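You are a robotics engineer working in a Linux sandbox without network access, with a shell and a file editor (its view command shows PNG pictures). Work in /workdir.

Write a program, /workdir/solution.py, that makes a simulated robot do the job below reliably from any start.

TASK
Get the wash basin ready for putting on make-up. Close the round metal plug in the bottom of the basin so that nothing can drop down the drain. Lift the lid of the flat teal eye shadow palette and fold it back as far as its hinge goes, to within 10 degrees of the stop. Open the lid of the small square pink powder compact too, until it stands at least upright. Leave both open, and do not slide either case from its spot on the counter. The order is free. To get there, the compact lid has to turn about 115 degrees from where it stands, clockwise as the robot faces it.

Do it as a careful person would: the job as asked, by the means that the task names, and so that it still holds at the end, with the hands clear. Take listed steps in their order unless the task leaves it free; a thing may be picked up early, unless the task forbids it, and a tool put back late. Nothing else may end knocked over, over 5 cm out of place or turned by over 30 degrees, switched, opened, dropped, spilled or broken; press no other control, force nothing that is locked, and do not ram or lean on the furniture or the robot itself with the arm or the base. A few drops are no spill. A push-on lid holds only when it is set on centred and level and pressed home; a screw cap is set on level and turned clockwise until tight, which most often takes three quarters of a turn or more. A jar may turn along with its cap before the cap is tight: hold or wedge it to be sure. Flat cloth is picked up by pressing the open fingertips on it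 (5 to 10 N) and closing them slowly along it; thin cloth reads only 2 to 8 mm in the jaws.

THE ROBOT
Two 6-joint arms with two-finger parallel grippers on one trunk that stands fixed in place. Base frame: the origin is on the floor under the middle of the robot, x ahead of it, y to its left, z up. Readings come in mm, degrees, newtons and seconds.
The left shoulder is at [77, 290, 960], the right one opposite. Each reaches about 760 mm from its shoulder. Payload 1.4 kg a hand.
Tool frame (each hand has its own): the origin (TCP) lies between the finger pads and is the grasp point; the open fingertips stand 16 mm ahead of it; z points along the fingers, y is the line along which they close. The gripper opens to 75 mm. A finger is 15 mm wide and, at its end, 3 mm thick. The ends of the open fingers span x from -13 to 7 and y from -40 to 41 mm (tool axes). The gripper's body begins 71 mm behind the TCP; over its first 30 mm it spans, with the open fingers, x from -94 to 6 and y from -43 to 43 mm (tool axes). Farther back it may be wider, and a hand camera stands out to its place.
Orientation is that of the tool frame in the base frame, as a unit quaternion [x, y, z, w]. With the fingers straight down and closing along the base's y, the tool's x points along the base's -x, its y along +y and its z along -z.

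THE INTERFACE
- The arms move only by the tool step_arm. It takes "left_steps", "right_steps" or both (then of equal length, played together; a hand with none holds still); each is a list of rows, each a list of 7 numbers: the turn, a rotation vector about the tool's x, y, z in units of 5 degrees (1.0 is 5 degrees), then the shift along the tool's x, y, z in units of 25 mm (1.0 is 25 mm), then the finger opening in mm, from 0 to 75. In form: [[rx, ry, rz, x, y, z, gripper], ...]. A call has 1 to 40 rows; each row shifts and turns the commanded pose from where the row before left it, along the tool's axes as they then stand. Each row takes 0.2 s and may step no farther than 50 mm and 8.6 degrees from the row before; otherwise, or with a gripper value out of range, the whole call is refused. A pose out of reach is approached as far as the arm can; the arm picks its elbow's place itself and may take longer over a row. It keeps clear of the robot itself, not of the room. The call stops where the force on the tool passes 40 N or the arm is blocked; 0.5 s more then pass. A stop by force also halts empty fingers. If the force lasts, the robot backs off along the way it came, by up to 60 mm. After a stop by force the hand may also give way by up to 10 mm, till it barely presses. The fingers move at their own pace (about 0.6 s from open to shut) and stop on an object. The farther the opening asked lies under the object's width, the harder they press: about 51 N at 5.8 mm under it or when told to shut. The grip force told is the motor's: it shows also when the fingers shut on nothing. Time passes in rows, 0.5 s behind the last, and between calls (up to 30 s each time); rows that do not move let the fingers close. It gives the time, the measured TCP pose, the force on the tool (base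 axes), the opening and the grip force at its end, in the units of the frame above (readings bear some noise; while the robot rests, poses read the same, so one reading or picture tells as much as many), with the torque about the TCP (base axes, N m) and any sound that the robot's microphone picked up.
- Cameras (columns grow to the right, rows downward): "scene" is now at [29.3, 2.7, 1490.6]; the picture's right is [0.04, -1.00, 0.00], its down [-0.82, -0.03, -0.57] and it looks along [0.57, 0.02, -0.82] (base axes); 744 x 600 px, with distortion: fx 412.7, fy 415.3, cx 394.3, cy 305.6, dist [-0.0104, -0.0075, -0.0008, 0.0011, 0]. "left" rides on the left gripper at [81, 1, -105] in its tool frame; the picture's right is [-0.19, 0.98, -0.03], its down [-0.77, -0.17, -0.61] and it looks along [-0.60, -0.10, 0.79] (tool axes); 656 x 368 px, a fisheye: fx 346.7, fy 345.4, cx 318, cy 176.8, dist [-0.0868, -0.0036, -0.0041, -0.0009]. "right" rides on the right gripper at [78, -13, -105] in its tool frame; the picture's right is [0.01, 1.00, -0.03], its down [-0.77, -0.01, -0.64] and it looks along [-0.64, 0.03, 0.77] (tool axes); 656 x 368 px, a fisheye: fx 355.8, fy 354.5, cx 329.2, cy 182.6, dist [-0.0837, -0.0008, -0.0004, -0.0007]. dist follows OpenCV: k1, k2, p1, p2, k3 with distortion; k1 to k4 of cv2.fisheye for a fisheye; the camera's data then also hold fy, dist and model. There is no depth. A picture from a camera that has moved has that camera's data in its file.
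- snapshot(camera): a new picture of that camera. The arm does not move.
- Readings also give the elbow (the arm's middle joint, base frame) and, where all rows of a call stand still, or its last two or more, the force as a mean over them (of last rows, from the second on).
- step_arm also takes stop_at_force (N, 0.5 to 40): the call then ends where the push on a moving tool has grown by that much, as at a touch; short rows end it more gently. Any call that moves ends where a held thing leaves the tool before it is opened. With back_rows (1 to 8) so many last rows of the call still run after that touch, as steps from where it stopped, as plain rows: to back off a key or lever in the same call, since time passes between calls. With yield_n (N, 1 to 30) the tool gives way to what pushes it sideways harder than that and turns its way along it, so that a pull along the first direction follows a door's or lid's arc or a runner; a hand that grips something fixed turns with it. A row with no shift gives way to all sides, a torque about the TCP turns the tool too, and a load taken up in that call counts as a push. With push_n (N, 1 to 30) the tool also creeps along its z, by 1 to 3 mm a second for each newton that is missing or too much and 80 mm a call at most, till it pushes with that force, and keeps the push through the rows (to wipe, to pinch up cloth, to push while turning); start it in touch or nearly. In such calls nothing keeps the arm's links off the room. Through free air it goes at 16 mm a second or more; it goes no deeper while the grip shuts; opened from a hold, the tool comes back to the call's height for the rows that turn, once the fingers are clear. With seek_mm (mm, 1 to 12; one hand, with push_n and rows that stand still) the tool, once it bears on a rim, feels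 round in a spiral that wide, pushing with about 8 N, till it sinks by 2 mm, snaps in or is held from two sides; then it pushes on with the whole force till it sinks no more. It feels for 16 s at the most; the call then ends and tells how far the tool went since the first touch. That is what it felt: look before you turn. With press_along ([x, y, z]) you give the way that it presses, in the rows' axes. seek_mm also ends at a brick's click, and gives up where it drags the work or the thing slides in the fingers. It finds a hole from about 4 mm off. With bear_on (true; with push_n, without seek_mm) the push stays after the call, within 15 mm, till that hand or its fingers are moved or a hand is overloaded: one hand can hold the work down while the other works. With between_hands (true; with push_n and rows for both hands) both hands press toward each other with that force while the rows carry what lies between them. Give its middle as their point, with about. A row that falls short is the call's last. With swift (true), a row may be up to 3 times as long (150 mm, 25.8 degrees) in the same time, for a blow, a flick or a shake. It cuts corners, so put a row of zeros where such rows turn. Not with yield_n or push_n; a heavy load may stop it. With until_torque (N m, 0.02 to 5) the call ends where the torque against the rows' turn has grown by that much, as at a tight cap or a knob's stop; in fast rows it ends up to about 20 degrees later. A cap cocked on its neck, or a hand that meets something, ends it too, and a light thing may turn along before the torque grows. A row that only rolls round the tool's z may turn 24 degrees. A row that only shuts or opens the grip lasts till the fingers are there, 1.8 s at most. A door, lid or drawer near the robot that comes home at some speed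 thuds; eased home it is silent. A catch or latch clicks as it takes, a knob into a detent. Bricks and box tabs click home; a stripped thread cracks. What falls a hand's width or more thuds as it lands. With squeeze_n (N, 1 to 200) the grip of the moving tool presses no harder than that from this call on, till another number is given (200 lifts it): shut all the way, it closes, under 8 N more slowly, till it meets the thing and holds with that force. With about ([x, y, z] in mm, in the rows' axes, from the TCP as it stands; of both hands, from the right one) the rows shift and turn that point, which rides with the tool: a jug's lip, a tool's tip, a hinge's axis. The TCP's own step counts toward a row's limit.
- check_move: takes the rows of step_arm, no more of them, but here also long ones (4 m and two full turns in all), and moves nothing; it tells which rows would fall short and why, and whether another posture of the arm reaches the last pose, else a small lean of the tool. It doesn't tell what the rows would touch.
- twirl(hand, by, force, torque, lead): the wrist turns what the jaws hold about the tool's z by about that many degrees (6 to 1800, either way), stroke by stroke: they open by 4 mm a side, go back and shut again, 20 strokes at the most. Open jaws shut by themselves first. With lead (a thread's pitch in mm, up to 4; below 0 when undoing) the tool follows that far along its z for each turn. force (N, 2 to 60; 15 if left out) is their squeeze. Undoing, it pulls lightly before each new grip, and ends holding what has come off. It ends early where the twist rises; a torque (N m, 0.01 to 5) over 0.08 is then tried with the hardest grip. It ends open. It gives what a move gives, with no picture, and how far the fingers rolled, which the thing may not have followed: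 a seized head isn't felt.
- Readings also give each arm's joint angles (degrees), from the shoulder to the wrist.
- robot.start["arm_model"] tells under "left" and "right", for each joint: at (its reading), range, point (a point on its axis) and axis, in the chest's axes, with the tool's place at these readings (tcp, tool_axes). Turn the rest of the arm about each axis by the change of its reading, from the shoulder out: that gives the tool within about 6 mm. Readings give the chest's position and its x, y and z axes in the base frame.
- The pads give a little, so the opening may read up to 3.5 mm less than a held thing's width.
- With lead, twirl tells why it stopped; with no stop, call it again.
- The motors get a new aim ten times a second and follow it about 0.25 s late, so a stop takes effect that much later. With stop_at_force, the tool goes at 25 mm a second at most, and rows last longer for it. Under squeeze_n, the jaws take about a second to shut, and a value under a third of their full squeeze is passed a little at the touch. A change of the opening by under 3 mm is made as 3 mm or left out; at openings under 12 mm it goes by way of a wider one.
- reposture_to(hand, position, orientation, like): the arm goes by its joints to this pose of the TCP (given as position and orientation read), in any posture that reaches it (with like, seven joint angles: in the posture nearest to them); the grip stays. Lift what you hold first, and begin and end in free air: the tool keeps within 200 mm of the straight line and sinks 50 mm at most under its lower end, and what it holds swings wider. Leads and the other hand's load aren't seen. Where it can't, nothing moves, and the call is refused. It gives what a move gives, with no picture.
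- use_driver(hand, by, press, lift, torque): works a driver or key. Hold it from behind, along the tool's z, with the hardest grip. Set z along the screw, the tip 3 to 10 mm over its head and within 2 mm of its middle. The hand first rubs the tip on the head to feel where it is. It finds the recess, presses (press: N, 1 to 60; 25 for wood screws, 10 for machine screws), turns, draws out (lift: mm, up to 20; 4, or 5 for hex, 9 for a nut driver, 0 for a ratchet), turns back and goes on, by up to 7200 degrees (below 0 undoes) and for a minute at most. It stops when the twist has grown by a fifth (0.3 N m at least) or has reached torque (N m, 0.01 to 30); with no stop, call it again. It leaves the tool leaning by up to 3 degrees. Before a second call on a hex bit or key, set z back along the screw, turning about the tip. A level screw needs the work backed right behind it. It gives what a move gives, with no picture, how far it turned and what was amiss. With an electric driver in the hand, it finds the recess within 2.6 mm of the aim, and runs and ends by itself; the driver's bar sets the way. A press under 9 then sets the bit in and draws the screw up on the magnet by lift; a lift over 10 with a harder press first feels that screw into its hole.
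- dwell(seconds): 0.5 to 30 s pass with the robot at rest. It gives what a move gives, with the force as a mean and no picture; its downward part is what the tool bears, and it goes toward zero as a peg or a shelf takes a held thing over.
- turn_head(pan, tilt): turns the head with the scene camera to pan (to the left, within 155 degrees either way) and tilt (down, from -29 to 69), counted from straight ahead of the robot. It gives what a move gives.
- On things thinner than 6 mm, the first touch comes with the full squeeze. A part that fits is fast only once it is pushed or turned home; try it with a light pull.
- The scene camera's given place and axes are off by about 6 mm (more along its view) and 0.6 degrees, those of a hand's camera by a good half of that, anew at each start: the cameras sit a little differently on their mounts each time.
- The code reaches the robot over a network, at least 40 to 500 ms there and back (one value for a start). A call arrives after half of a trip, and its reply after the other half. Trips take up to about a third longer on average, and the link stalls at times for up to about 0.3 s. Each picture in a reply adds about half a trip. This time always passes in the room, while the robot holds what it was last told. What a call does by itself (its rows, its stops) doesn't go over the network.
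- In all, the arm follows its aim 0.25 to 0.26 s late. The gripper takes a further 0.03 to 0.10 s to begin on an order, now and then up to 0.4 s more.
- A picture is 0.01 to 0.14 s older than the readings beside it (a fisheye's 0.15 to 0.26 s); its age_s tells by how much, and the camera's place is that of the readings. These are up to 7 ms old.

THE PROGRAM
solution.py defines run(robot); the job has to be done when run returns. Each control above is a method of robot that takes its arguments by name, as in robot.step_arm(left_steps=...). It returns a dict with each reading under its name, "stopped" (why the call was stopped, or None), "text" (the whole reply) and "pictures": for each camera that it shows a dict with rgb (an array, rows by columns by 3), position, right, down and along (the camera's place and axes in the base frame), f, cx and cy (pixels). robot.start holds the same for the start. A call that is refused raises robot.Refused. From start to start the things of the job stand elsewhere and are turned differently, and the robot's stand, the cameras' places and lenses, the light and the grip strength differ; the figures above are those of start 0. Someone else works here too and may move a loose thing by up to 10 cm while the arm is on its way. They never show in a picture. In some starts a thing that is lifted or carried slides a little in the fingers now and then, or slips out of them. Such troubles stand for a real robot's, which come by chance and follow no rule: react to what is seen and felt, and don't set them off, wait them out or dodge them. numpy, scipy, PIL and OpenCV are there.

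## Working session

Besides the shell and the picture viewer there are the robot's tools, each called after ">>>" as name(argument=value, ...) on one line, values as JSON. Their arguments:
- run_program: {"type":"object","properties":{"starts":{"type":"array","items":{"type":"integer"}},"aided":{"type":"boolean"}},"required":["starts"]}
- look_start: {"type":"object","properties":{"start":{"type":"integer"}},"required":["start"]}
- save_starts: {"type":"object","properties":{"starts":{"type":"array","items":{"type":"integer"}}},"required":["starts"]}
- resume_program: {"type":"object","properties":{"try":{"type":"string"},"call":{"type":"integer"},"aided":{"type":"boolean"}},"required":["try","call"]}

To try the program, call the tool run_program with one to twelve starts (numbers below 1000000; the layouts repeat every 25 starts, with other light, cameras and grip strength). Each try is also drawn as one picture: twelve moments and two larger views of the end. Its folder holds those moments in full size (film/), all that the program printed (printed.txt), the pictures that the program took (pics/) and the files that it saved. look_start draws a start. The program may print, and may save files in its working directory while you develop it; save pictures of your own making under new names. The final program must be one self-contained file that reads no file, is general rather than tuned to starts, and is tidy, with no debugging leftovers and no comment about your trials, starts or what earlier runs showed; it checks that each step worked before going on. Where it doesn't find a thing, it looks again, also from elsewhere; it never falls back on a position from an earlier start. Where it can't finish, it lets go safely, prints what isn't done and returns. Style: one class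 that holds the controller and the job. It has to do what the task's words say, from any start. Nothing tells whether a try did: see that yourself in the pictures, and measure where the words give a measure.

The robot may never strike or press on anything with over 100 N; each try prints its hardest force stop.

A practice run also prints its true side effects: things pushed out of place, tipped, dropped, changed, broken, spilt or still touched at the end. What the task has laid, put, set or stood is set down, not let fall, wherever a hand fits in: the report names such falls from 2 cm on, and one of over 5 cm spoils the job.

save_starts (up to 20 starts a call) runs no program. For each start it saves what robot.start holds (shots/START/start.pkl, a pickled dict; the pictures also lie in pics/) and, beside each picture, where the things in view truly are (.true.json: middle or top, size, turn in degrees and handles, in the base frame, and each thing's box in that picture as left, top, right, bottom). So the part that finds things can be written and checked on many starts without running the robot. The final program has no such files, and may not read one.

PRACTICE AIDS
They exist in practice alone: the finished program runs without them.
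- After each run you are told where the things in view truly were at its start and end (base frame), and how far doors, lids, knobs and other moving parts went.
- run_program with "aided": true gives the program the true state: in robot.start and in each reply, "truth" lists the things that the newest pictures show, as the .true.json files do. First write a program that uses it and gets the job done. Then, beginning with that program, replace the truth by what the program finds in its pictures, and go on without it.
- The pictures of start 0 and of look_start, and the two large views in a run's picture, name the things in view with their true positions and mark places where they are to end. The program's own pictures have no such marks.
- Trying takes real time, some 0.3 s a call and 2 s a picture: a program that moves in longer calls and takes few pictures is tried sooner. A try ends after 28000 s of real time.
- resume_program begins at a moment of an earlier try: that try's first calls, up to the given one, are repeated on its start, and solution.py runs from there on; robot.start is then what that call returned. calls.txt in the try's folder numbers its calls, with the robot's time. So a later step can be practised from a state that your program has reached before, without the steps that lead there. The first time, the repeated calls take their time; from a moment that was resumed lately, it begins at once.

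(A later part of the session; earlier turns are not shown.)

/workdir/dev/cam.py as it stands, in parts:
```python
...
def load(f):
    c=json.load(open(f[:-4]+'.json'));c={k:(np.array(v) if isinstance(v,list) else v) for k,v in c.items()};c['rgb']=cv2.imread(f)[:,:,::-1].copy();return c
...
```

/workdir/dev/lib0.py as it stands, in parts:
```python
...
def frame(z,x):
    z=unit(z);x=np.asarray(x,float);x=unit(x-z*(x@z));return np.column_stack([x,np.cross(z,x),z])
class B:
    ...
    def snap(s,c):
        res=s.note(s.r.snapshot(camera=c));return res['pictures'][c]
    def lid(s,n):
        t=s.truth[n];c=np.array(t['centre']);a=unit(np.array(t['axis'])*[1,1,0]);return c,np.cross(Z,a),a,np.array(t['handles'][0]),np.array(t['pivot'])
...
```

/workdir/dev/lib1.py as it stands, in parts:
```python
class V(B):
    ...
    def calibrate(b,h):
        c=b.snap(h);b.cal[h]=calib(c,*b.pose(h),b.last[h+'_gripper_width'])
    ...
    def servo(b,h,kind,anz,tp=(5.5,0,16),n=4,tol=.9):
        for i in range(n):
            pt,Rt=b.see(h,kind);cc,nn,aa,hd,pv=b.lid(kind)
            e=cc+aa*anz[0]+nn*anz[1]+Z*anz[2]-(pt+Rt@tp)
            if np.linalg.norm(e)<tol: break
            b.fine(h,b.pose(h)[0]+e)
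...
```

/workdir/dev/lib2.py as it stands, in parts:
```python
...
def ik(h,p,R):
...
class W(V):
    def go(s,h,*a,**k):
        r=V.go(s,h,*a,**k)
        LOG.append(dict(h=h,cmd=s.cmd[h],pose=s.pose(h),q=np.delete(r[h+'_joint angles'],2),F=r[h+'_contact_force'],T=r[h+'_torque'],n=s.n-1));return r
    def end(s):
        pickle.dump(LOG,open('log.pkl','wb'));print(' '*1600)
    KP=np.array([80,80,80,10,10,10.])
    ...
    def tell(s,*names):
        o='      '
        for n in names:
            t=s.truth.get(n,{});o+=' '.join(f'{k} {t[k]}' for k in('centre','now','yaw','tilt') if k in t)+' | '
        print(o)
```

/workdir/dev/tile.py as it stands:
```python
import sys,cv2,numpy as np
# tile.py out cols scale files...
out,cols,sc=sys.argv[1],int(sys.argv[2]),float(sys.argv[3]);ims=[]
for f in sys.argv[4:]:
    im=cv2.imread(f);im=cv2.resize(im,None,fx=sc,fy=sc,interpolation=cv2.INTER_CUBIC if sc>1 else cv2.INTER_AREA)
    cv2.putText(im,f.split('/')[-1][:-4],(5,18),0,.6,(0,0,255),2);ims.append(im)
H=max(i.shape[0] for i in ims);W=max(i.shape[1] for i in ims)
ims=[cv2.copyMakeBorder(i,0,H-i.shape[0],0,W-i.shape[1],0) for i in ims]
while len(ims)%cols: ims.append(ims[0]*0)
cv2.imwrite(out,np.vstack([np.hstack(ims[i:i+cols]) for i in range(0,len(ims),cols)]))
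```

```bash
cd /workdir
cat dev/summ.py; python - <<'E'
import json,numpy as np,glob
for s in range(25):
    T=[]
    for f in glob.glob(f'/workdir/shots/{s}/pics/*.true.json'): T+=json.load(open(f))['things']
    o=f'{s:2d} '
    for kind in('p','c'):
        L=[t for t in T if t['name']=='compact lid' and (np.linalg.norm(np.subtract(t['handles'][0],t['pivot']))>65)==(kind=='p')]
        if not L: o+=' '*50;continue
        t=L[0];c=np.array(t['centre']);n=np.subtract(t['handles'][0],t['pivot'])[:2]
        o+=f'| {kind} {c} D{np.linalg.norm(n):.0f} '
        for h,y in(('L',300),('R',-300)):
            r=c[:2]-[60,y];ang=np.degrees(np.arctan2(r[0]*n[1]-r[1]*n[0],r@n));o+=f'{h} r{np.linalg.norm(r):4.0f} n{ang:5.0f} '
    print(o)
E
```

```text
import json,pickle,glob,sys,numpy as np
def things(s):
    T={}
    for c in ['scene','left','right']:
        for t in json.load(open(f'/workdir/shots/{s}/pics/000_{c}.true.json'))['things']:
            key=(t['name'],tuple(t['centre']))
            T.setdefault(key,t)
    return list(T.values())
if __name__=='__main__':
  for s in sorted(int(p.split('/')[-1]) for p in glob.glob('/workdir/shots/*')):
    d=pickle.load(open(f'/workdir/shots/{s}/start.pkl','rb'))
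    print('==',s,d['left_position'],d['right_position'],d['head pan, tilt'])
    for t in things(s):
        n=t['name']
        if n in('basin stopper','drain lift rod'): print('  ',n,t['centre'],t.get('handles'),t['now'],t['shut_open'])
        if n=='compact lid': print('  ',n,t['centre'],t['handles'],t['axis'],t['pivot'],t['now'],t['shut_open'])
        if n in('powder compact','eye shadow palette','soap bottle'): print('  ',n,t['centre'],t['size'],t['yaw'],t['tilt'],t['foot_top_z'])
        if n=='tip-out tray': print('  ',n,t['pivot'],round(np.degrees(np.arctan2(t['axis'][1],t['axis'][0]))))
 0 | p [731. 101. 814.] D72 L r 700 n  134 R r 782 n   86 | c [321. -78. 814.] D61 L r 459 n  -29 R r 343 n -125 
 1 | p [343. 608. 815.] D75 L r 418 n  -13 R r 951 n  -38 | c [339. 135. 815.] D57 L r 324 n  147 R r 517 n   59 
 2 | p [591. 437. 824.] D69 L r 548 n  129 R r 908 n   89 | c [527. -69. 824.] D59 L r 595 n   21 R r 521 n  -43 
 3 | p [635. 243. 810.] D73 L r 578 n -166 R r 791 n  145 | c [ 493. -217.  809.] D61 L r 674 n -143 R r 441 n  156 
 4 | p [631. 307. 824.] D76 L r 571 n   58 R r 833 n   12 | c [320. -63. 822.] D54 L r 447 n  -41 R r 352 n -138 
 5 | p [751. 192. 816.] D74 L r 699 n -179 R r 848 n  137 | c [317. -76. 814.] D59 L r 455 n  -88 R r 341 n  175 
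 6 | p [513. 607. 817.] D72 L r 547 n   49 R r1014 n   19 | c [438. 104. 816.] D61 L r 426 n   11 R r 553 n  -63 
 7 | p [650. 217. 804.] D67 L r 596 n  108 R r 784 n   59 | c [ 348. -160.  806.] D57 L r 543 n    4 R r 320 n  -79 
 8 | p [683. 240. 819.] D68 L r 626 n  -59 R r 824 n -105 | c [ 432. -170.  819.] D58 L r 599 n  -79 R r 394 n -150 
 9 | p [729. 208. 814.] D72 L r 675 n  -46 R r 840 n  -91 | c [ 380. -108.  814.] D59 L r 519 n  -95 R r 373 n -178 
10 | p [701. 201. 820.] D70 L r 649 n  115 R r 814 n   68 | c [ 364. -104.  820.] D56 L r 506 n -170 R r 362 n  104 
11 | p [454. 684. 819.] D70 L r 550 n   27 R r1060 n    3 | c [473. 177. 818.] D54 L r 431 n   35 R r 631 n  -31 
12 | p [675. 276. 815.] D73 L r 615 n  -61 R r 843 n -106 | c [ 433. -132.  814.] D54 L r 571 n -111 R r 409 n  175 
13 | p [680. 248. 817.] D74 L r 622 n   49 R r 827 n    2 | c [ 363. -113.  816.] D56 L r 512 n -168 R r 356 n  107 
14                                                   | c [ 405. -129.  824.] D57 L r 551 n  156 R r 385 n   79 
15 | p [730. 193. 814.] D69 L r 678 n   66 R r 832 n   20 | c [ 369. -129.  815.] D60 L r 529 n  -39 R r 353 n -122 
16 | p [758. 151. 823.] D73 L r 714 n   64 R r 831 n   19 | c [ 348. -150.  822.] D57 L r 534 n  -45 R r 325 n -130 
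17 | p [364. 652. 817.] D72 L r 465 n  103 R r 999 n   80 | c [334. 196. 818.] D61 L r 293 n -165 R r 567 n  113 
18                                                   | c [314. -96. 822.] D55 L r 470 n -135 R r 326 n  129 
19 | p [673. 304. 809.] D75 L r 613 n   54 R r 861 n   10 | c [383. -98. 808.] D54 L r 513 n    4 R r 381 n  -79 
20 | p [651. 222. 808.] D76 L r 596 n   91 R r 789 n   42 | c [282. -99. 806.] D53 L r 457 n  100 R r 299 n   -3 
21 | p [491. 619. 813.] D72 L r 536 n   -5 R r1015 n  -33 | c [351. 160. 811.] D57 L r 323 n  -55 R r 544 n -139 
22 | p [483. 661. 813.] D75 L r 556 n   58 R r1050 n   32 | c [385. 144. 813.] D60 L r 361 n  171 R r 550 n   91 
23 | p [638. 289. 824.] D77 L r 578 n -162 R r 825 n  152 | c [ 705. -204.  821.] D59 L r 819 n  -70 R r 652 n -116 
24 | p [766. 190. 820.] D70 L r 715 n   25 R r 859 n  -19 | c [371. -82. 819.] D61 L r 493 n  -33 R r 380 n -118 
```

View /workdir/dev/lay.png

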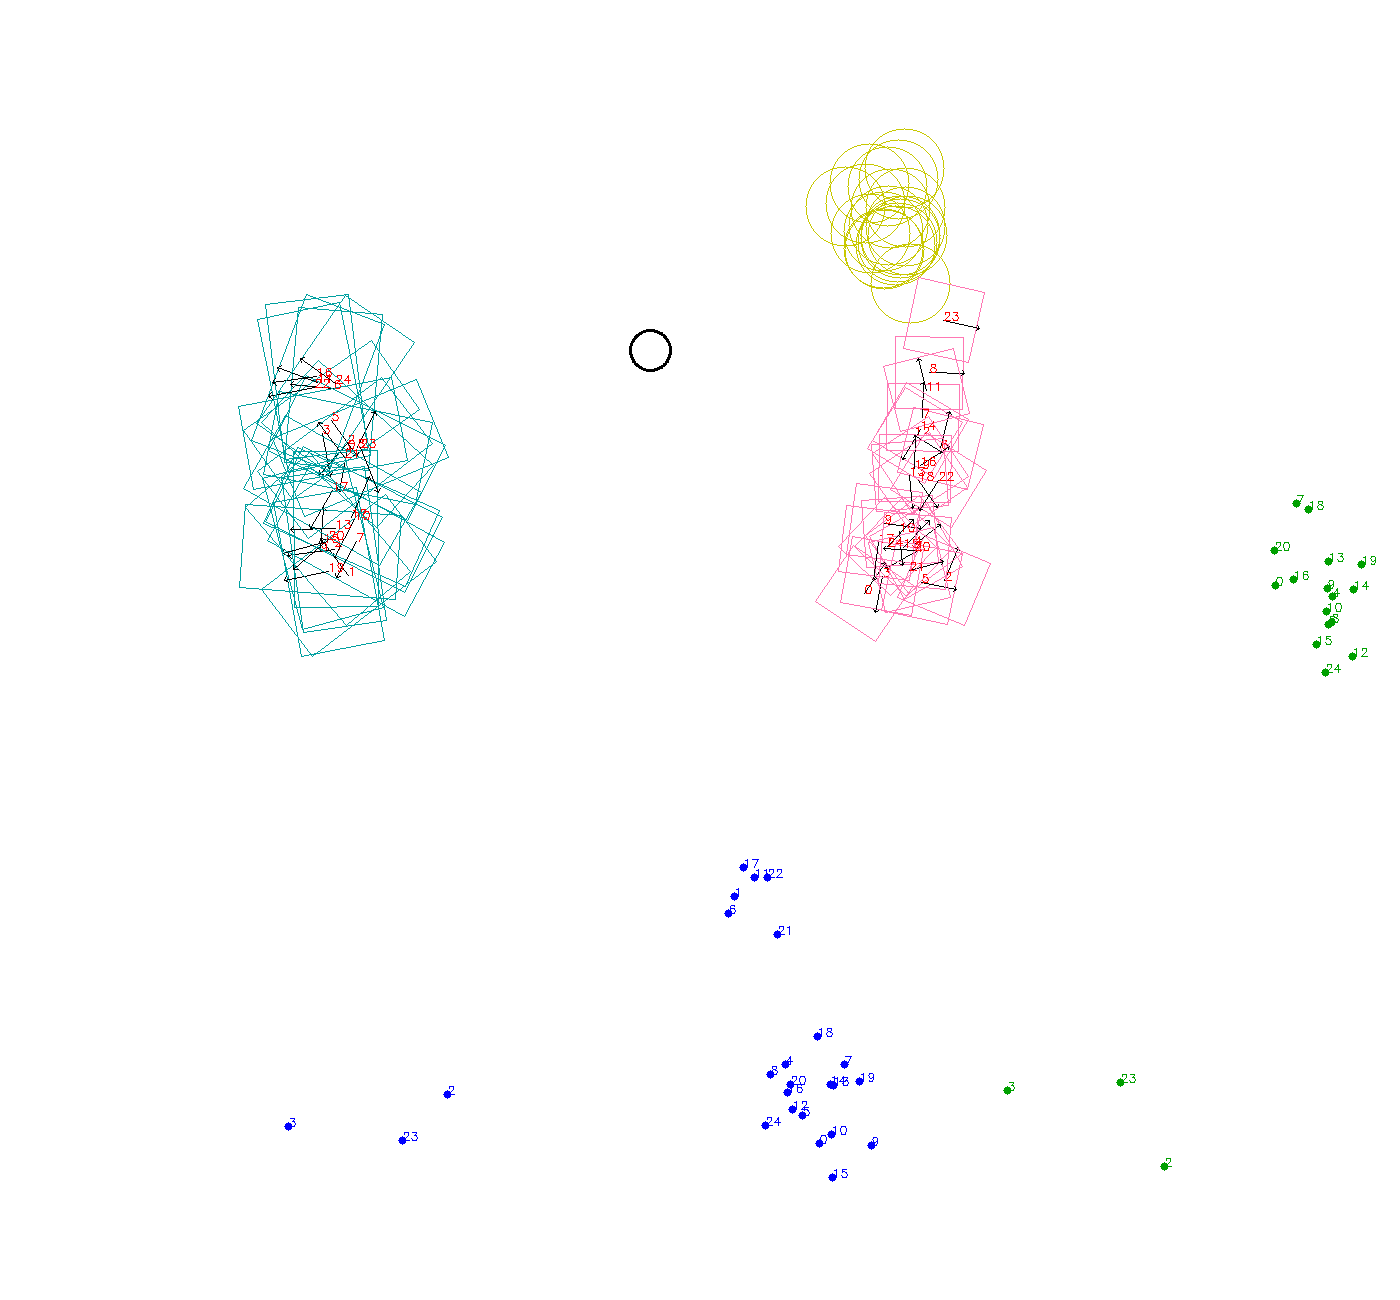

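```bash
cd /workdir && cat > dev/e9.py <<'E'
def run(robot):
    b=W(robot);h='left'
    c,n,a,hd,pv=b.lid('plid');D=b.truth['eye shadow palette']['size'][1];print(b.truth['eye shadow palette'])
    R=frame(-Z,-n)
    b.go(h,hd+Z*100,frame(-Z,[-1,0.2,0]));b.go(h,hd+Z*80,R);b.calibrate(h)
    b.go(h,hd+Z*45,R)
    b.servo(h,'plid',[0,D/2+10,15],n=1)
    b.servo(h,'plid',[0,D/2+9,-3],n=2)
    b.servo(h,'plid',[0,D/2+1,-4])
    b.go(h,g=0,squeeze_n=15);b.go(h);b.snap(h);b.tell('plid','eye shadow palette')
    c0=b.cmd[h][0].copy()
    for up in(10,16,22,30):
        b.go(h,c0+Z*up,mm=2);b.snap(h);b.tell('plid','eye shadow palette')
    b.end()
E
dev/mk e9
```

```text
(no output)
```

>>> run_program(starts=[17], aided=true)

```text
start 17: the program ran to its end; ended at 117 s after 93 calls; force stops 0; side effects: none; picture: runs/023_start17/film.png
truly, at the start (base frame, mm): basin stopper middle [489.0, 391.0, 705.0], slid to 14.0 (shut 0.0, open 14.0); compact lid middle [364.0, 652.0, 817.0], turned to -0.0 degrees (shut 0.0, open 115.0); compact lid middle [334.0, 196.0, 818.0], turned to -0.0 degrees (shut 0.0, open 115.0); powder compact middle [335.0, 196.0, 808.0], turned -96.0 degrees; tip-out tray middle [285.0, 423.0, 669.0], turned to -0.0 degrees (shut 0.0, open 40.0); eye shadow palette middle [364.0, 652.0, 808.0], turned -118.0 degrees; hot basin tap middle [641.0, 424.0, 851.0], turned to 0.0 degrees (shut 0.0, open 120.0); cold basin tap middle [644.0, 314.0, 851.0], turned to 0.0 degrees (shut 0.0, open 120.0); drain lift rod middle [660.0, 369.0, 874.0], slid to -0.0 (shut 0.0, open 20.0); small rubber duck middle [654.0, 244.0, 1063.0], turned -118.0 degrees; soap pump middle [639.0, 196.0, 977.0], slid to -0.0 (shut 0.0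, open 12.0); fan switch middle [258.0, 714.0, 1198.0], turned to -0.0 degrees (shut 0.0, open 50.0); soap bottle middle [637.0, 188.0, 879.0], turned -131.0 degrees; bathroom light switch middle [207.0, 712.0, 1207.0], turned to 50.0 degrees (shut 0.0, open 50.0); toothbrush middle [684.0, 281.0, 1134.0], turned 2.0 degrees; bath soap box middle [667.0, 177.0, 1059.0], turned -88.0 degrees
truly, at the end (base frame, mm): basin stopper middle [489.0, 391.0, 705.0], slid to 14.0 (shut 0.0, open 14.0); compact lid middle [364.0, 652.0, 817.0], turned to -0.0 degrees (shut 0.0, open 115.0); compact lid middle [334.0, 196.0, 818.0], turned to -0.0 degrees (shut 0.0, open 115.0); powder compact middle [335.0, 196.0, 808.0], turned -96.0 degrees; soap bottle middle [637.0, 188.0, 879.0], turned -131.0 degrees; soap pump middle [639.0, 196.0, 977.0], slid to -0.0 (shut 0.0, open 12.0); sprayer trigger middle [584.0, -114.0, 689.0], turned to -0.0 degrees (shut 0.0, open 9.0); bidet sprayer middle [619.0, -102.0, 669.0], turned -178.0 degrees; cold basin tap middle [644.0, 314.0, 851.0], turned to 0.0 degrees (shut 0.0, open 120.0); toilet roll middle [534.0, 73.0, 538.0], turned -178.0 degrees; bath soap box middle [667.0, 177.0, 1059.0], turned -88.0 degrees; flush lever middle [505.0, -209.0, 689.0], turned to -0.0 degrees (shut 0.0, open 32.0); small rubber duck middle [654.0, 244.0, 1063.0], turned -118.0 degrees; drain lift rod middle [660.0, 369.0, 874.0], slid to -0.0 (shut 0.0, open 20.0); hot basin tap middle [641.0, 424.0, 851.0], turned to 0.0 degrees (shut 0.0, open 120.0); toothbrush middle [684.0, 281.0, 1134.0], turned 2.0 degrees
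truly, parts that move: basin stopper slides from 0 (shut) to 14 (open) mm: 14 at the start, 14 to 14 on the way, 14 at the end; compact lid turns from 0 (shut) to 115 (open) degrees: -0 at the start, -0 to -0 on the way, -0 at the end; compact lid turns from 0 (shut) to 115 (open) degrees: -0 at the start, -0 to -0 on the way, -0 at the end; tip-out tray turns from 0 (shut) to 40 (open) degrees: -0 at the start, -0 to -0 on the way, -0 at the end; hot basin tap turns from 0 (shut) to 120 (open) degrees: 0 at the start, 0 to 0 on the way, 0 at the end; cold basin tap turns from 0 (shut) to 120 (open) degrees: 0 at the start, 0 to 0 on the way, 0 at the end; drain lift rod slides from 0 (shut) to 20 (open) mm: -0 at the start, -0 to -0 on the way, -0 at the end; soap pump slides from 0 (shut) to 12 (open) mm: -0 at the start, -0 to -0 on the way, -0 at the end
 [  -3.3   -0.8 -157.1] F [-0.2, -0.3, -0.8] g 0.0 None
   TEXT stops so far: 1
      centre [364.0, 652.0, 817.0] now -0.0 | centre [364.0, 652.0, 808.0] yaw -118.0 tilt 0 | 
88  t 113.3 p [482.3  72.7 826. ] err [  2249.5 -10191.3     76.2] [  -3.1   -1.2 -157.1] F [1.9, -0.1, -2.1] g 0.0 None
   TEXT stops so far: 1
      centre [364.0, 652.0, 817.0] now -0.0 | centre [364.0, 652.0, 808.0] yaw -118.0 tilt 0 | 
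90  t 114.8 p [481.9  73.7 831.2] err [  2249.1 -10190.3     75.4] [  -3.    -1.3 -157.2] F [1.0, -0.6, -2.2] g 0.0 None
   TEXT stops so far: 1
      centre [364.0, 652.0, 817.0] now -0.0 | centre [364.0, 652.0, 808.0] yaw -118.0 tilt 0 | 
92  t 116.6 p [479.8  74.  840.4] err [  2247.  -10190.      76.6] [  -2.7   -1.5 -157.1] F [3.7, -1.3, -1.2] g 0.0 None
   TEXT stops so far: 1
      centre [364.0, 652.0, 817.0] now -0.0 | centre [364.0, 652.0, 808.0] yaw -118.0 tilt 0 |
```

```bash
cd /workdir && D=$(ls -d runs/* | tail -1); grep -v '^---' $D/printed.txt | cut -c1-200; python dev/tile.py dev/t.png 2 1 $(ls $D/pics/*left.png | sed -n '3p;6p') $(ls $D/pics/*left.png | tail -2); tail -1 $D/calls.txt
```

```text
{'name': 'eye shadow palette', 'centre': [364.0, 652.0, 808.0], 'size': [131.0, 70.0, 11.0], 'yaw': -118.0, 'tilt': 0, 'foot_top_z': [802.0, 813.0], 'n': 1}
1  t 2.6 p [327.6 654.7 929.9] err [ -4.4 -14.3  12.9] [-1.5  1.6 -0.7] F [-9.3, -13.7, -1.7] g 75.0 None
   TEXT the left forearm leant on something, up to 14 N
2  t 3.8 p [326.5 649.2 929.7] err [ -5.5 -19.8  32.7] [  -3.7   -2.6 -160.7] F [-0.4, -1.4, 0.2] g 75.0 stopped in row 3 (left hand): the arm was blocked; the commanded pose is now the measured one
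   TEXT the left forearm leant on something, up to 28 N
   TEXT stops so far: 1
   TEXT stopped in row 3 (left hand): the arm was blocked; the commanded pose is now the measured one
calib [-5.7  3.2  4.4] [-0.1 -0.1 -0. ] [ 0.4 -0.  -0.3  0.1]
4  t 4.9 p [327.8 648.4 926. ] err [ -4.2 -20.6  64. ] [  -3.    -1.9 -158. ] F [6.0, 5.4, 1.8] g 75.0 None
   TEXT left hand out of reach, approached as far as the arm can: row 1 (row 1: joint 4 at its end (1 is at the shoulder); short by 2.0 mm and 4.0 degrees)
   TEXT stops so far: 1
   see 97 0.15 true-read [-13.2   4.9  -0.5] [-3.2 -5.4 -2.1] tip a,n,z [-24.6  47.9  92.2]
8  t 18.0 p [313.1 496.5 851.3] err [ -87.4 -312.    68.6] [  -3.5   -1.3 -157.5] F [2.8, 3.4, -0.3] g 75.0 None
   TEXT stops so far: 1
   see 111 0.17 true-read [-6.8 -3.1  7.4] [-1.   0.2 -2.1] tip a,n,z [-170.   -17.6   25.9]
17  t 48.2 p [487.2  72.8 825.1] err [  229.  -1801.7    81.3] [  -1.    -1.4 -157.4] F [-3.2, 1.3, 1.5] g 75.0 None
   TEXT left hand out of reach, approached as far as the arm can: row 1 (row 1: the arm would meet the other arm; short by 4.0 mm and 0.0 degrees)
   TEXT stops so far: 1
numpy/_core/fromnumeric.py:3860: RuntimeWarning: Mean of empty slice.
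  return _methods._mean(a, axis=axis, dtype=dtype,
numpy/_core/_methods.py:144: RuntimeWarning: invalid value encountered in scalar divide
  ret = ret.dtype.type(ret / rcount)
   see 0 nan true-read [-6.1 -2.6  4.8] [-0.3  0.1 -0. ] tip a,n,z [-462.3 -370.2   -3.1]
30  t 59.4 p [487.2  72.8 825.1] err [  649.9 -3487.9    81.1] [  -1.    -1.4 -157.4] F [-3.2, 1.4, 0.9] g 75.0 None
   TEXT left hand out of reach, approached as far as the arm can: row 1 (row 1: the arm would meet the other arm; short by 4.0 mm and 0.0 degrees)
   TEXT stops so far: 1
   see 0 nan true-read [-6.1 -2.6  4.8] [-0.3  0.1 -0. ] tip a,n,z [-462.3 -370.2   -3.1]
43  t 70.3 p [487.2  72.8 825.1] err [ 1051.  -5163.7    83.6] [  -1.    -1.4 -157.4] F [-3.3, 1.3, 1.2] g 75.0 None
   TEXT left hand out of reach, approached as far as the arm can: row 1 (row 1: the arm would meet the other arm; short by 4.0 mm and 0.0 degrees)
   TEXT stops so far: 1
   see 0 nan true-read [-6.1 -2.6  4.8] [-0.3  0.1 -0. ] tip a,n,z [-462.3 -370.2   -3.1]
56  t 81.3 p [487.2  72.8 825.1] err [ 1452.2 -6839.6    86.2] [  -1.    -1.4 -157.4] F [-3.9, 2.7, 1.2] g 75.0 None
   TEXT left hand out of reach, approached as far as the arm can: row 1 (row 1: the arm would meet the other arm; short by 4.0 mm and 0.0 degrees)
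   TEXT stops so far: 1
   see 0 nan true-read [-6.1 -2.6  4.8] [-0.3  0.1 -0. ] tip a,n,z [-462.3 -370.2   -3.1]
69  t 92.3 p [487.2  72.7 825.1] err [ 1853.3 -8515.5    88.8] [  -1.    -1.4 -157.4] F [-3.5, 2.7, 0.3] g 75.0 None
   TEXT left hand out of reach, approached as far as the arm can: row 1 (row 1: the arm would meet the other arm; short by 4.0 mm and 0.0 degrees)
   TEXT stops so far: 1
   see 0 nan true-read [-6.1 -2.5  4.8] [-0.3  0.1 -0. ] tip a,n,z [-462.3 -370.2   -3.1]
82  t 103.5 p [487.2  72.7 825.1] err [  2254.4 -10191.3     91.3] [  -1.    -1.4 -157.4] F [-3.0, 1.5, 0.8] g 75.0 None
   TEXT left hand out of reach, approached as far as the arm can: row 1 (row 1: the arm would meet the other arm; short by 4.0 mm and 0.0 degrees)
   TEXT stops so far: 1
83  t 108.8 p [484.7  71.3 822.1] err [  2251.9 -10192.7     88.3] [  -2.5   -1.5 -157.2] F [0.2, 0.8, -0.5] g 0.0 None
   TEXT stops so far: 1
84  t 109.7 p [484.7  71.3 822.1] err [  2251.9 -10192.7     88.3] [  -2.5   -1.5 -157.2] F [0.4, 0.2, 0.1] g 0.0 None
   TEXT stops so far: 1
      centre [364.0, 652.0, 817.0] now -0.0 | centre [364.0, 652.0, 808.0] yaw -118.0 tilt 0 | 
86  t 111.8 p [481.9  73.2 823.1] err [  2249.1 -10190.8     79.3] [  -3.3   -0.8 -157.1] F [-0.2, -0.3, -0.8] g 0.0 None
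   TEXT stops so far: 1
      centre [364.0, 652.0, 817.0] now -0.0 | centre [364.0, 652.0, 808.0] yaw -118.0 tilt 0 | 
88  t 113.3 p [482.3  72.7 826. ] err [  2249.5 -10191.3     76.2] [  -3.1   -1.2 -157.1] F [1.9, -0.1, -2.1] g 0.0 None
   TEXT stops so far: 1
      centre [364.0, 652.0, 817.0] now -0.0 | centre [364.0, 652.0, 808.0] yaw -118.0 tilt 0 | 
90  t 114.8 p [481.9  73.7 831.2] err [  2249.1 -10190.3     75.4] [  -3.    -1.3 -157.2] F [1.0, -0.6, -2.2] g 0.0 None
   TEXT stops so far: 1
      centre [364.0, 652.0, 817.0] now -0.0 | centre [364.0, 652.0, 808.0] yaw -118.0 tilt 0 | 
92  t 116.6 p [479.8  74.  840.4] err [  2247.  -10190.      76.6] [  -2.7   -1.5 -157.1] F [3.7, -1.3, -1.2] g 0.0 None
   TEXT stops so far: 1
      centre [364.0, 652.0, 817.0] now -0.0 | centre [364.0, 652.0, 808.0] yaw -118.0 tilt 0 | 
                                                                                                                                                                                                        
93 116.8 s snapshot
```

View /workdir/dev/t.png

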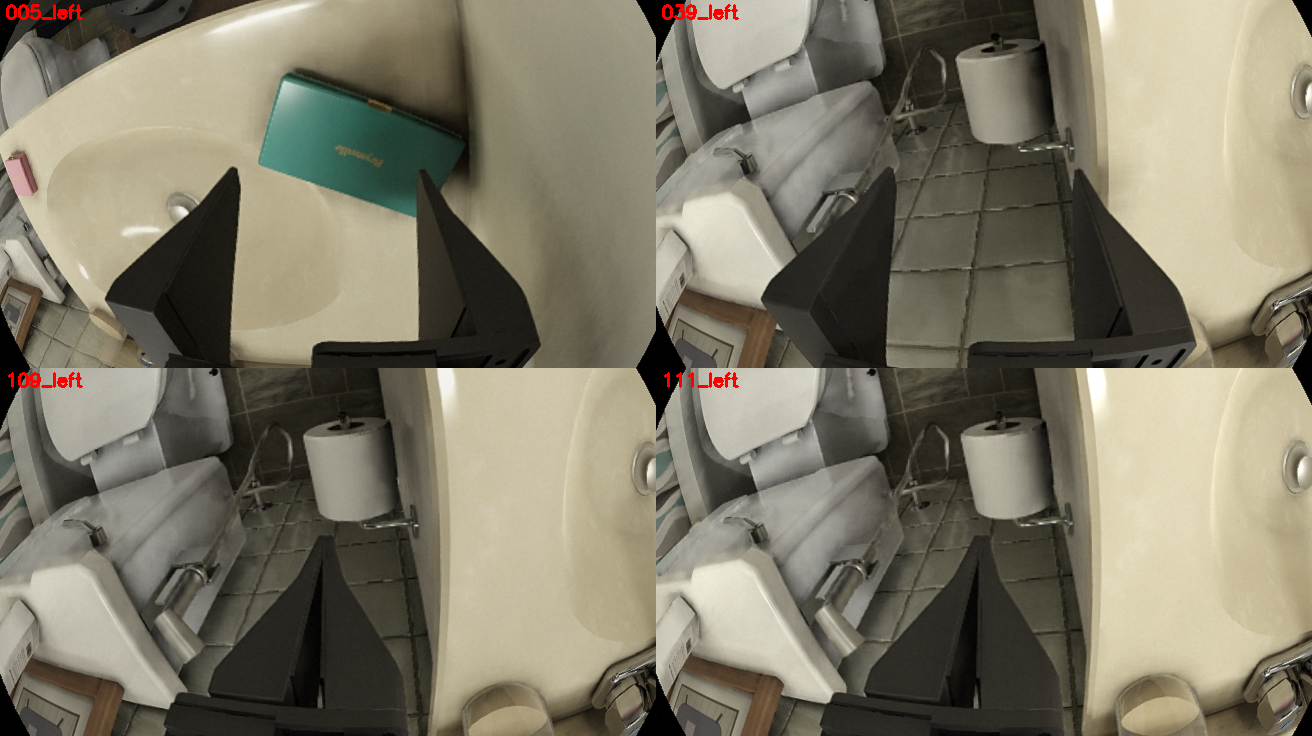

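```bash
cd /workdir && python - <<'E'
s=open('dev/lib2.py').read()
s=s.replace("""n=s.n-1));return r""","""n=s.n-1))
        if 'out of reach' in r['text'] or 'blocked' in (r['stopped'] or ''): print(r['text'][-400:]);raise Abort()
        return r""")
s+='''
class Abort(Exception): pass
def run(robot):
    b=W(robot)
    try: job(b)
    except Abort: print('ABORT')
    b.end()
'''
open('dev/lib2.py','w').write(s)
E
cat > dev/last <<'E'
#!/bin/sh
# last [sed picture selector]
cd /workdir; D=$(ls -d runs/* | tail -1); grep -v '^ *$' $D/printed.txt | cut -c1-210; echo $D $(tail -1 $D/calls.txt)
[ -n "$1" ] && python dev/tile.py dev/t.png 2 1 $(ls $D/pics/*.png | sed -n "$1")
exit 0
E
chmod +x dev/last
cat > dev/e9.py <<'E'
def job(b):
    h='left'
    c,n,a,hd,pv=b.lid('plid');D=b.truth['eye shadow palette']['size'][1];print(b.truth['eye shadow palette'])
    R=frame(-Z-n*.7,n);tp=(-5,0,16)
    b.go(h,hd+Z*70+n*30,R);b.calibrate(h)
    b.go(h,hd+Z*40+n*30,R)
    b.servo(h,'plid',[0,D/2+10,15],tp,n=1)
    b.servo(h,'plid',[0,D/2+9,-2],tp,n=2)
    b.servo(h,'plid',[0,D/2+1,-2],tp)
    b.go(h,g=0,squeeze_n=25);b.go(h);b.snap(h);b.tell('plid','eye shadow palette')
    c0=b.cmd[h][0].copy()
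    for up in(10,16,22,30):
        b.go(h,c0+Z*up,mm=2);b.snap(h);b.tell('plid','eye shadow palette')
E
dev/mk e9
```

```text
(no output)
```

>>> run_program(starts=[3], aided=true)

```text
start 3: the program ran to its end; ended at 18 s after 15 calls; force stops 0; side effects: palette/lid is still touched; picture: runs/024_start3/film.png
truly, at the start (base frame, mm): basin stopper middle [691.0, -33.0, 695.0], slid to 14.0 (shut 0.0, open 14.0); compact lid middle [635.0, 243.0, 810.0], turned to -0.0 degrees (shut 0.0, open 115.0); compact lid middle [493.0, -217.0, 809.0], turned to -0.0 degrees (shut 0.0, open 115.0); powder compact middle [494.0, -217.0, 799.0], turned -104.0 degrees; bathroom light switch middle [436.0, 309.0, 1198.0], turned to 50.0 degrees (shut 0.0, open 50.0); fan switch middle [488.0, 307.0, 1188.0], turned to -0.0 degrees (shut 0.0, open 50.0); tip-out tray middle [491.0, 15.0, 660.0], turned to -0.0 degrees (shut 0.0, open 40.0); eye shadow palette middle [636.0, 243.0, 800.0], turned -82.0 degrees
truly, at the end (base frame, mm): basin stopper middle [691.0, -33.0, 695.0], slid to 14.0 (shut 0.0, open 14.0); compact lid middle [648.0, 242.0, 810.0], turned to -0.0 degrees (shut 0.0, open 115.0); compact lid middle [493.0, -217.0, 809.0], turned to -0.0 degrees (shut 0.0, open 115.0); eye shadow palette middle [649.0, 242.0, 800.0], turned -86.0 degrees; powder compact middle [494.0, -217.0, 799.0], turned -104.0 degrees; tip-out tray middle [491.0, 15.0, 660.0], turned to -0.0 degrees (shut 0.0, open 40.0); hot basin tap middle [845.0, -14.0, 841.0], turned to 0.0 degrees (shut 0.0, open 120.0); fan switch middle [488.0, 307.0, 1188.0], turned to -0.0 degrees (shut 0.0, open 50.0); drain lift rod middle [859.0, -70.0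, 864.0], slid to -0.0 (shut 0.0, open 20.0); bathroom light switch middle [436.0, 309.0, 1198.0], turned to 50.0 degrees (shut 0.0, open 50.0); cold basin tap middle [839.0, -124.0, 841.0], turned to 0.0 degrees (shut 0.0, open 120.0)
truly, parts that move: basin stopper slides from 0 (shut) to 14 (open) mm: 14 at the start, 14 to 14 on the way, 14 at the end; compact lid turns from 0 (shut) to 115 (open) degrees: -0 at the start, -0 to -0 on the way, -0 at the end; compact lid turns from 0 (shut) to 115 (open) degrees: -0 at the start, -0 to -0 on the way, -0 at the end; bathroom light switch turns from 0 (shut) to 50 (open) degrees: 50 at the start, 50 to 50 on the way, 50 at the end; fan switch turns from 0 (shut) to 50 (open) degrees: -0 at the start, -0 to -0 on the way, -0 at the end; tip-out tray turns from 0 (shut) to 40 (open) degrees: -0 at the start, -0 to -0 on the way, -0 at the end; hot basin tap turns from 0 (shut) to 120 (open) degrees: 0 at the start, 0 to 0 on the way, 0 at the end; drain lift rod slides from 0 (shut) to 20 (open) mm: -0 at the start, -0 to -0 on the way, -0 at the end
 t 17.8 p [601.  226.8 835.8] err [ 31.7 -68.3  46.1] [ 2.4 -9.2 -6.6] F [1.7, -2.9, 0.3] g 74.9 stopped in row 3 (left hand): the arm was blocked (forearm on something outside); the commanded pose is now the measured one
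   TEXT the left forearm leant on something, up to 31 N
   TEXT hardest press of base, trunk or arm so far: 31 N
   TEXT stops so far: 1
   TEXT stopped in row 3 (left hand): the arm was blocked (forearm on something outside); the commanded pose is now the measured one
0.0, -110.0]
the left forearm leant on something, up to 31 N
chest position: [-0.0, -0.0, 960.0]
chest axes: [[1.0, 0.0003, 0.0001], [-0.0003, 1.0, 0.0001], [-0.0001, -0.0001, 1.0]]
head pan, tilt: [-6.1, 57.9]
hardest press of base, trunk or arm so far: 31 N
stops so far: 1
stopped in row 3 (left hand): the arm was blocked (forearm on something outside); the commanded pose is now the measured one
ABORT
```

```bash
cd /workdir && dev/last '5p;9p;12p;$p'
```

```text
{'name': 'eye shadow palette', 'centre': [636.0, 243.0, 800.0], 'size': [131.0, 71.0, 11.0], 'yaw': -82.0, 'tilt': 1, 'foot_top_z': [793.0, 807.0], 'n': 1}
1  t 2.8 p [567.7 228.9 886.4] err [-1.6 -4.6  6.4] [-0.3 -0.3 -0.3] F [-7.6, 0.9, 0.9] g 74.9 None
   TEXT the left forearm leant on something, up to 9 N
calib [-1.6  0.9  5.9] [-0.1  0.1  0. ] [ 0.3 -0.2 -0.3  0.1]
3  t 4.0 p [577.  225.3 874.3] err [ 7.7 -8.2 24.3] [-0.8 -2.7 -0.6] F [-2.5, -1.4, 5.1] g 74.9 None
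   TEXT the left forearm leant on something, up to 16 N
   see 113 0.25 true-read [-11.5   0.9  -8.6] [0.5 2.1 0.9] tip a,n,z [-6.3 66.4 39.5]
7  t 8.8 p [588.9 227.3 843. ] err [  2.  -25.3  12. ] [ 0.  -1.6 -2.3] F [-1.1, -5.5, 2.9] g 74.9 None
   TEXT the left forearm leant on something, up to 13 N
   see 89 0.14 true-read [-9.7 -0.9 -9.7] [0.7 2.3 1.4] tip a,n,z [-7.9 53.1  7. ]
11  t 13.1 p [592.  230.1 831.3] err [ 12.3 -43.5  28.8] [ 0.5 -4.  -4.3] F [0.4, -11.2, 8.2] g 74.9 None
   TEXT the left forearm leant on something, up to 21 N
   see 56 0.15 true-read [-8.6 -3.1 -8.4] [0.6 2.8 1.1] tip a,n,z [-9.1 52.1 -3.3]
15  t 17.8 p [601.  226.8 835.8] err [ 31.7 -68.3  46.1] [ 2.4 -9.2 -6.6] F [1.7, -2.9, 0.3] g 74.9 stopped in row 3 (left hand): the arm was blocked (forearm on something outside); the commanded pose is now th
   TEXT the left forearm leant on something, up to 31 N
   TEXT hardest press of base, trunk or arm so far: 31 N
   TEXT stops so far: 1
   TEXT stopped in row 3 (left hand): the arm was blocked (forearm on something outside); the commanded pose is now the measured one
0.0, -110.0]
the left forearm leant on something, up to 31 N
chest position: [-0.0, -0.0, 960.0]
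chest axes: [[1.0, 0.0003, 0.0001], [-0.0003, 1.0, 0.0001], [-0.0001, -0.0001, 1.0]]
head pan, tilt: [-6.1, 57.9]
hardest press of base, trunk or arm so far: 31 N
stops so far: 1
stopped in row 3 (left hand): the arm was blocked (forearm on something outside); the commanded pose is now the measured one
ABORT
runs/024_start3 15 17.8 s step_arm
```

View /workdir/dev/t.png

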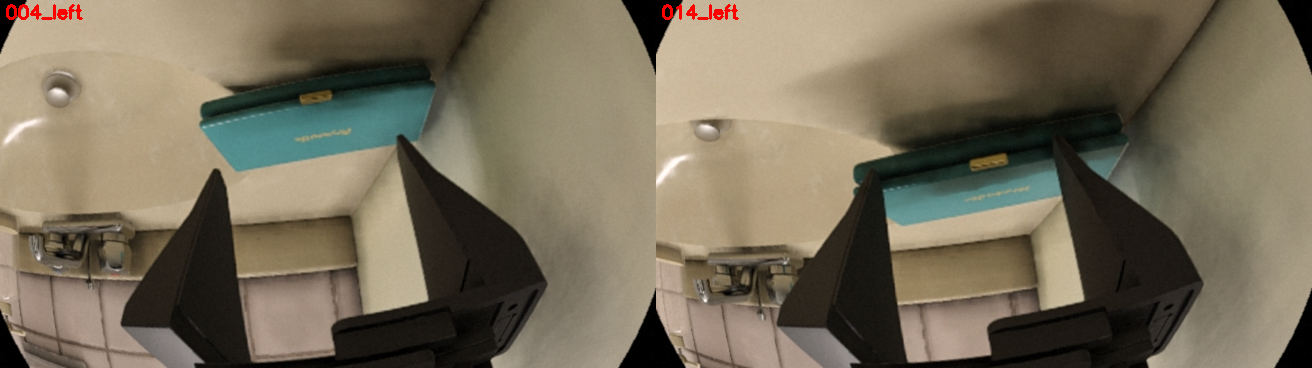

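>>> run_program(starts=[5], aided=true)

```text
start 5: the program crashed; ended at 0 s after 0 calls; force stops 0; side effects: none; picture: runs/025_start5/film.png
truly, at the start (base frame, mm): basin stopper middle [613.0, -42.0, 701.0], slid to 14.0 (shut 0.0, open 14.0); compact lid middle [751.0, 192.0, 816.0], turned to -0.0 degrees (shut 0.0, open 115.0); compact lid middle [317.0, -76.0, 814.0], turned to -0.0 degrees (shut 0.0, open 115.0); powder compact middle [318.0, -75.0, 805.0], turned -54.0 degrees; tip-out tray middle [492.0, 125.0, 666.0], turned to -0.0 degrees (shut 0.0, open 40.0); soap pump middle [585.0, -295.0, 973.0], slid to -0.0 (shut 0.0, open 12.0); soap bottle middle [579.0, -300.0, 876.0], turned -169.0 degrees; bath soap box middle [588.0, -319.0, 1056.0], turned -133.0 degrees; small rubber duck middle [626.0, -263.0, 1059.0], turned -163.0 degrees
truly, at the end (base frame, mm): basin stopper middle [613.0, -42.0, 701.0], slid to 14.0 (shut 0.0, open 14.0); compact lid middle [751.0, 192.0, 816.0], turned to -0.0 degrees (shut 0.0, open 115.0); compact lid middle [317.0, -76.0, 814.0], turned to -0.0 degrees (shut 0.0, open 115.0); powder compact middle [318.0, -75.0, 805.0], turned -54.0 degrees; tip-out tray middle [492.0, 125.0, 666.0], turned to -0.0 degrees (shut 0.0, open 40.0); soap pump middle [585.0, -295.0, 973.0], slid to -0.0 (shut 0.0, open 12.0); soap bottle middle [579.0, -300.0, 876.0], turned -169.0 degrees; bath soap box middle [588.0, -319.0, 1056.0], turned -133.0 degrees; small rubber duck middle [626.0, -263.0, 1059.0], turned -163.0 degrees
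truly, parts that move: basin stopper slides from 0 (shut) to 14 (open) mm: 14 at the start, 14 to 14 on the way, 14 at the end; compact lid turns from 0 (shut) to 115 (open) degrees: -0 at the start, -0 to -0 on the way, -0 at the end; compact lid turns from 0 (shut) to 115 (open) degrees: -0 at the start, -0 to -0 on the way, -0 at the end; tip-out tray turns from 0 (shut) to 40 (open) degrees: -0 at the start, -0 to -0 on the way, -0 at the end; soap pump slides from 0 (shut) to 12 (open) mm: -0 at the start, -0 to -0 on the way, -0 at the end
Traceback (most recent call last):
  File "solution.py", line 212, in run
    try: job(b)
         ~~~^^^
  File "solution.py", line 217, in job
    c,n,a,hd,pv=b.lid('plid');D=b.truth['eye shadow palette']['size'][1];print(b.truth['eye shadow palette'])
                                ~~~~~~~^^^^^^^^^^^^^^^^^^^^^^
KeyError: 'eye shadow palette'
```

```bash
cd /workdir && dev/last '5p;9p;12p;$p'
```

```text
Traceback (most recent call last):
  File "solution.py", line 212, in run
    try: job(b)
         ~~~^^^
  File "solution.py", line 217, in job
    c,n,a,hd,pv=b.lid('plid');D=b.truth['eye shadow palette']['size'][1];print(b.truth['eye shadow palette'])
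                                ~~~~~~~^^^^^^^^^^^^^^^^^^^^^^
KeyError: 'eye shadow palette'
runs/025_start5tail: cannot open 'runs/025_start5/calls.txt' for reading: No such file or directory
```

View /workdir/dev/t.png

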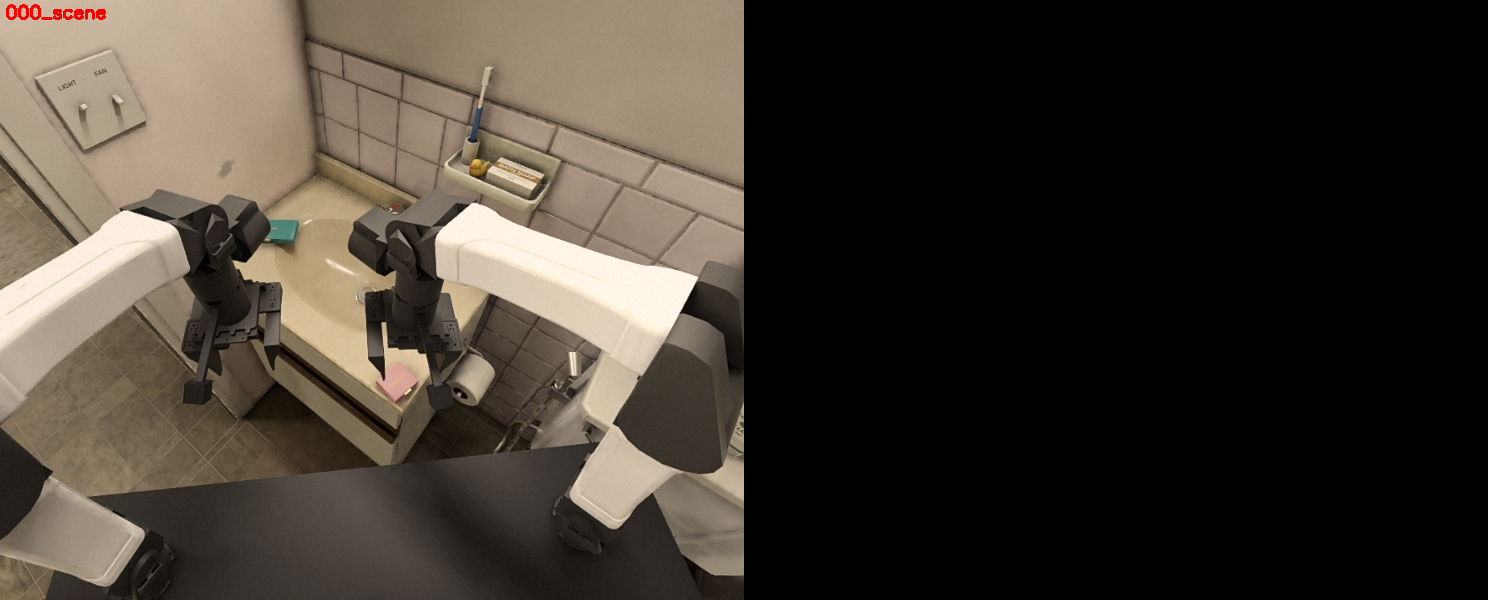

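```bash
cd /workdir && cat > dev/e9.py <<'E'
def job(b):
    h='left'
    c,n,a,hd,pv=b.lid('plid')
    R=frame(-Z-n*.7,n);tp=(-5,0,16)
    b.go(h,hd+Z*70+n*30,R);b.calibrate(h);D=b.truth['eye shadow palette']['size'][1];print(b.truth['eye shadow palette'])
    b.go(h,hd+Z*40+n*30,R)
    b.servo(h,'plid',[0,D/2+10,15],tp,n=1)
    b.servo(h,'plid',[0,D/2+9,-2],tp,n=2)
    b.servo(h,'plid',[0,D/2+1,-2],tp)
    b.go(h,g=0,squeeze_n=25);b.go(h);b.snap(h);b.tell('plid','eye shadow palette')
    c0=b.cmd[h][0].copy()
    for up in(10,16,22,30):
        b.go(h,c0+Z*up,mm=2);b.snap(h);b.tell('plid','eye shadow palette')
E
dev/mk e9
```

```text
(no output)
```

>>> run_program(starts=[5], aided=true)

```text
start 5: the program ran to its end; ended at 4 s after 1 calls; force stops 0; side effects: none; picture: runs/026_start5/film.png
truly, at the start (base frame, mm): basin stopper middle [613.0, -42.0, 701.0], slid to 14.0 (shut 0.0, open 14.0); compact lid middle [751.0, 192.0, 816.0], turned to -0.0 degrees (shut 0.0, open 115.0); compact lid middle [317.0, -76.0, 814.0], turned to -0.0 degrees (shut 0.0, open 115.0); powder compact middle [318.0, -75.0, 805.0], turned -54.0 degrees; tip-out tray middle [492.0, 125.0, 666.0], turned to -0.0 degrees (shut 0.0, open 40.0); soap pump middle [585.0, -295.0, 973.0], slid to -0.0 (shut 0.0, open 12.0); soap bottle middle [579.0, -300.0, 876.0], turned -169.0 degrees; bath soap box middle [588.0, -319.0, 1056.0], turned -133.0 degrees; small rubber duck middle [626.0, -263.0, 1059.0], turned -163.0 degrees
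truly, at the end (base frame, mm): basin stopper middle [613.0, -42.0, 701.0], slid to 14.0 (shut 0.0, open 14.0); compact lid middle [751.0, 192.0, 816.0], turned to -0.0 degrees (shut 0.0, open 115.0); compact lid middle [317.0, -76.0, 814.0], turned to -0.0 degrees (shut 0.0, open 115.0); eye shadow palette middle [751.0, 191.0, 806.0], turned -98.0 degrees; powder compact middle [318.0, -75.0, 805.0], turned -54.0 degrees; tip-out tray middle [492.0, 125.0, 666.0], turned to -0.0 degrees (shut 0.0, open 40.0); fan switch middle [678.0, 349.0, 1194.0], turned to -0.0 degrees (shut 0.0, open 50.0); hot basin tap middle [744.0, -126.0, 847.0], turned to 0.0 degrees (shut 0.0, open 120.0); bathroom light switch middle [640.0, 385.0, 1204.0], turned to 50.0 degrees (shut 0.0, open 50.0); soap pump middle [585.0, -295.0, 973.0], slid to -0.0 (shut 0.0, open 12.0); soap bottle middle [579.0, -300.0, 876.0], turned -169.0 degrees; bath soap box middle [588.0, -319.0, 1056.0], turned -133.0 degrees; small rubber duck middle [626.0, -263.0, 1059.0], turned -163.0 degrees
truly, parts that move: basin stopper slides from 0 (shut) to 14 (open) mm: 14 at the start, 14 to 14 on the way, 14 at the end; compact lid turns from 0 (shut) to 115 (open) degrees: -0 at the start, -0 to -0 on the way, -0 at the end; compact lid turns from 0 (shut) to 115 (open) degrees: -0 at the start, -0 to -0 on the way, -0 at the end; tip-out tray turns from 0 (shut) to 40 (open) degrees: -0 at the start, -0 to -0 on the way, -0 at the end; soap pump slides from 0 (shut) to 12 (open) mm: -0 at the start, -0 to -0 on the way, -0 at the end; fan switch turns from 0 (shut) to 50 (open) degrees: -0 at the start, -0 to -0 on the way, -0 at the end; hot basin tap turns from 0 (shut) to 120 (open) degrees: 0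 at the start, 0 to 0 on the way, 0 at the end; bathroom light switch turns from 0 (shut) to 50 (open) degrees: 50 at the start, 50 to 50 on the way, 50 at the end
1  t 3.5 p [656.1 198.4 899.2] err [-28.2  -2.8  13.2] [0.1 1.6 0.8] F [-3.2, -1.1, -0.6] g 74.9 None
   TEXT left hand out of reach, approached as far as the arm can: row 14 (row 14: the arm is stretched; short by 30.0 mm and 2.0 degrees)
ntact_force: [0.4, -0.3, 0.0]
right_torque: [0.01, 0.04, 0.0]
right_gripper_width: 74.9
right_finger_force: 0.1
right_joint angles: [42.0, 12.4, 0.0, 89.0, 78.4, 90.2, 41.8]
right_elbow: [116.9, -249.0, 1218.0]
left joints allow a turn about the tool's z of: [30.0, -20.0]
chest position: [-0.1, 0.1, 960.0]
chest axes: [[1.0, 0.0, 0.0], [0.0, 1.0, 0.0], [0.0, 0.0, 1.0]]
head pan, tilt: [-5.9, 53.3]
ABORT
```

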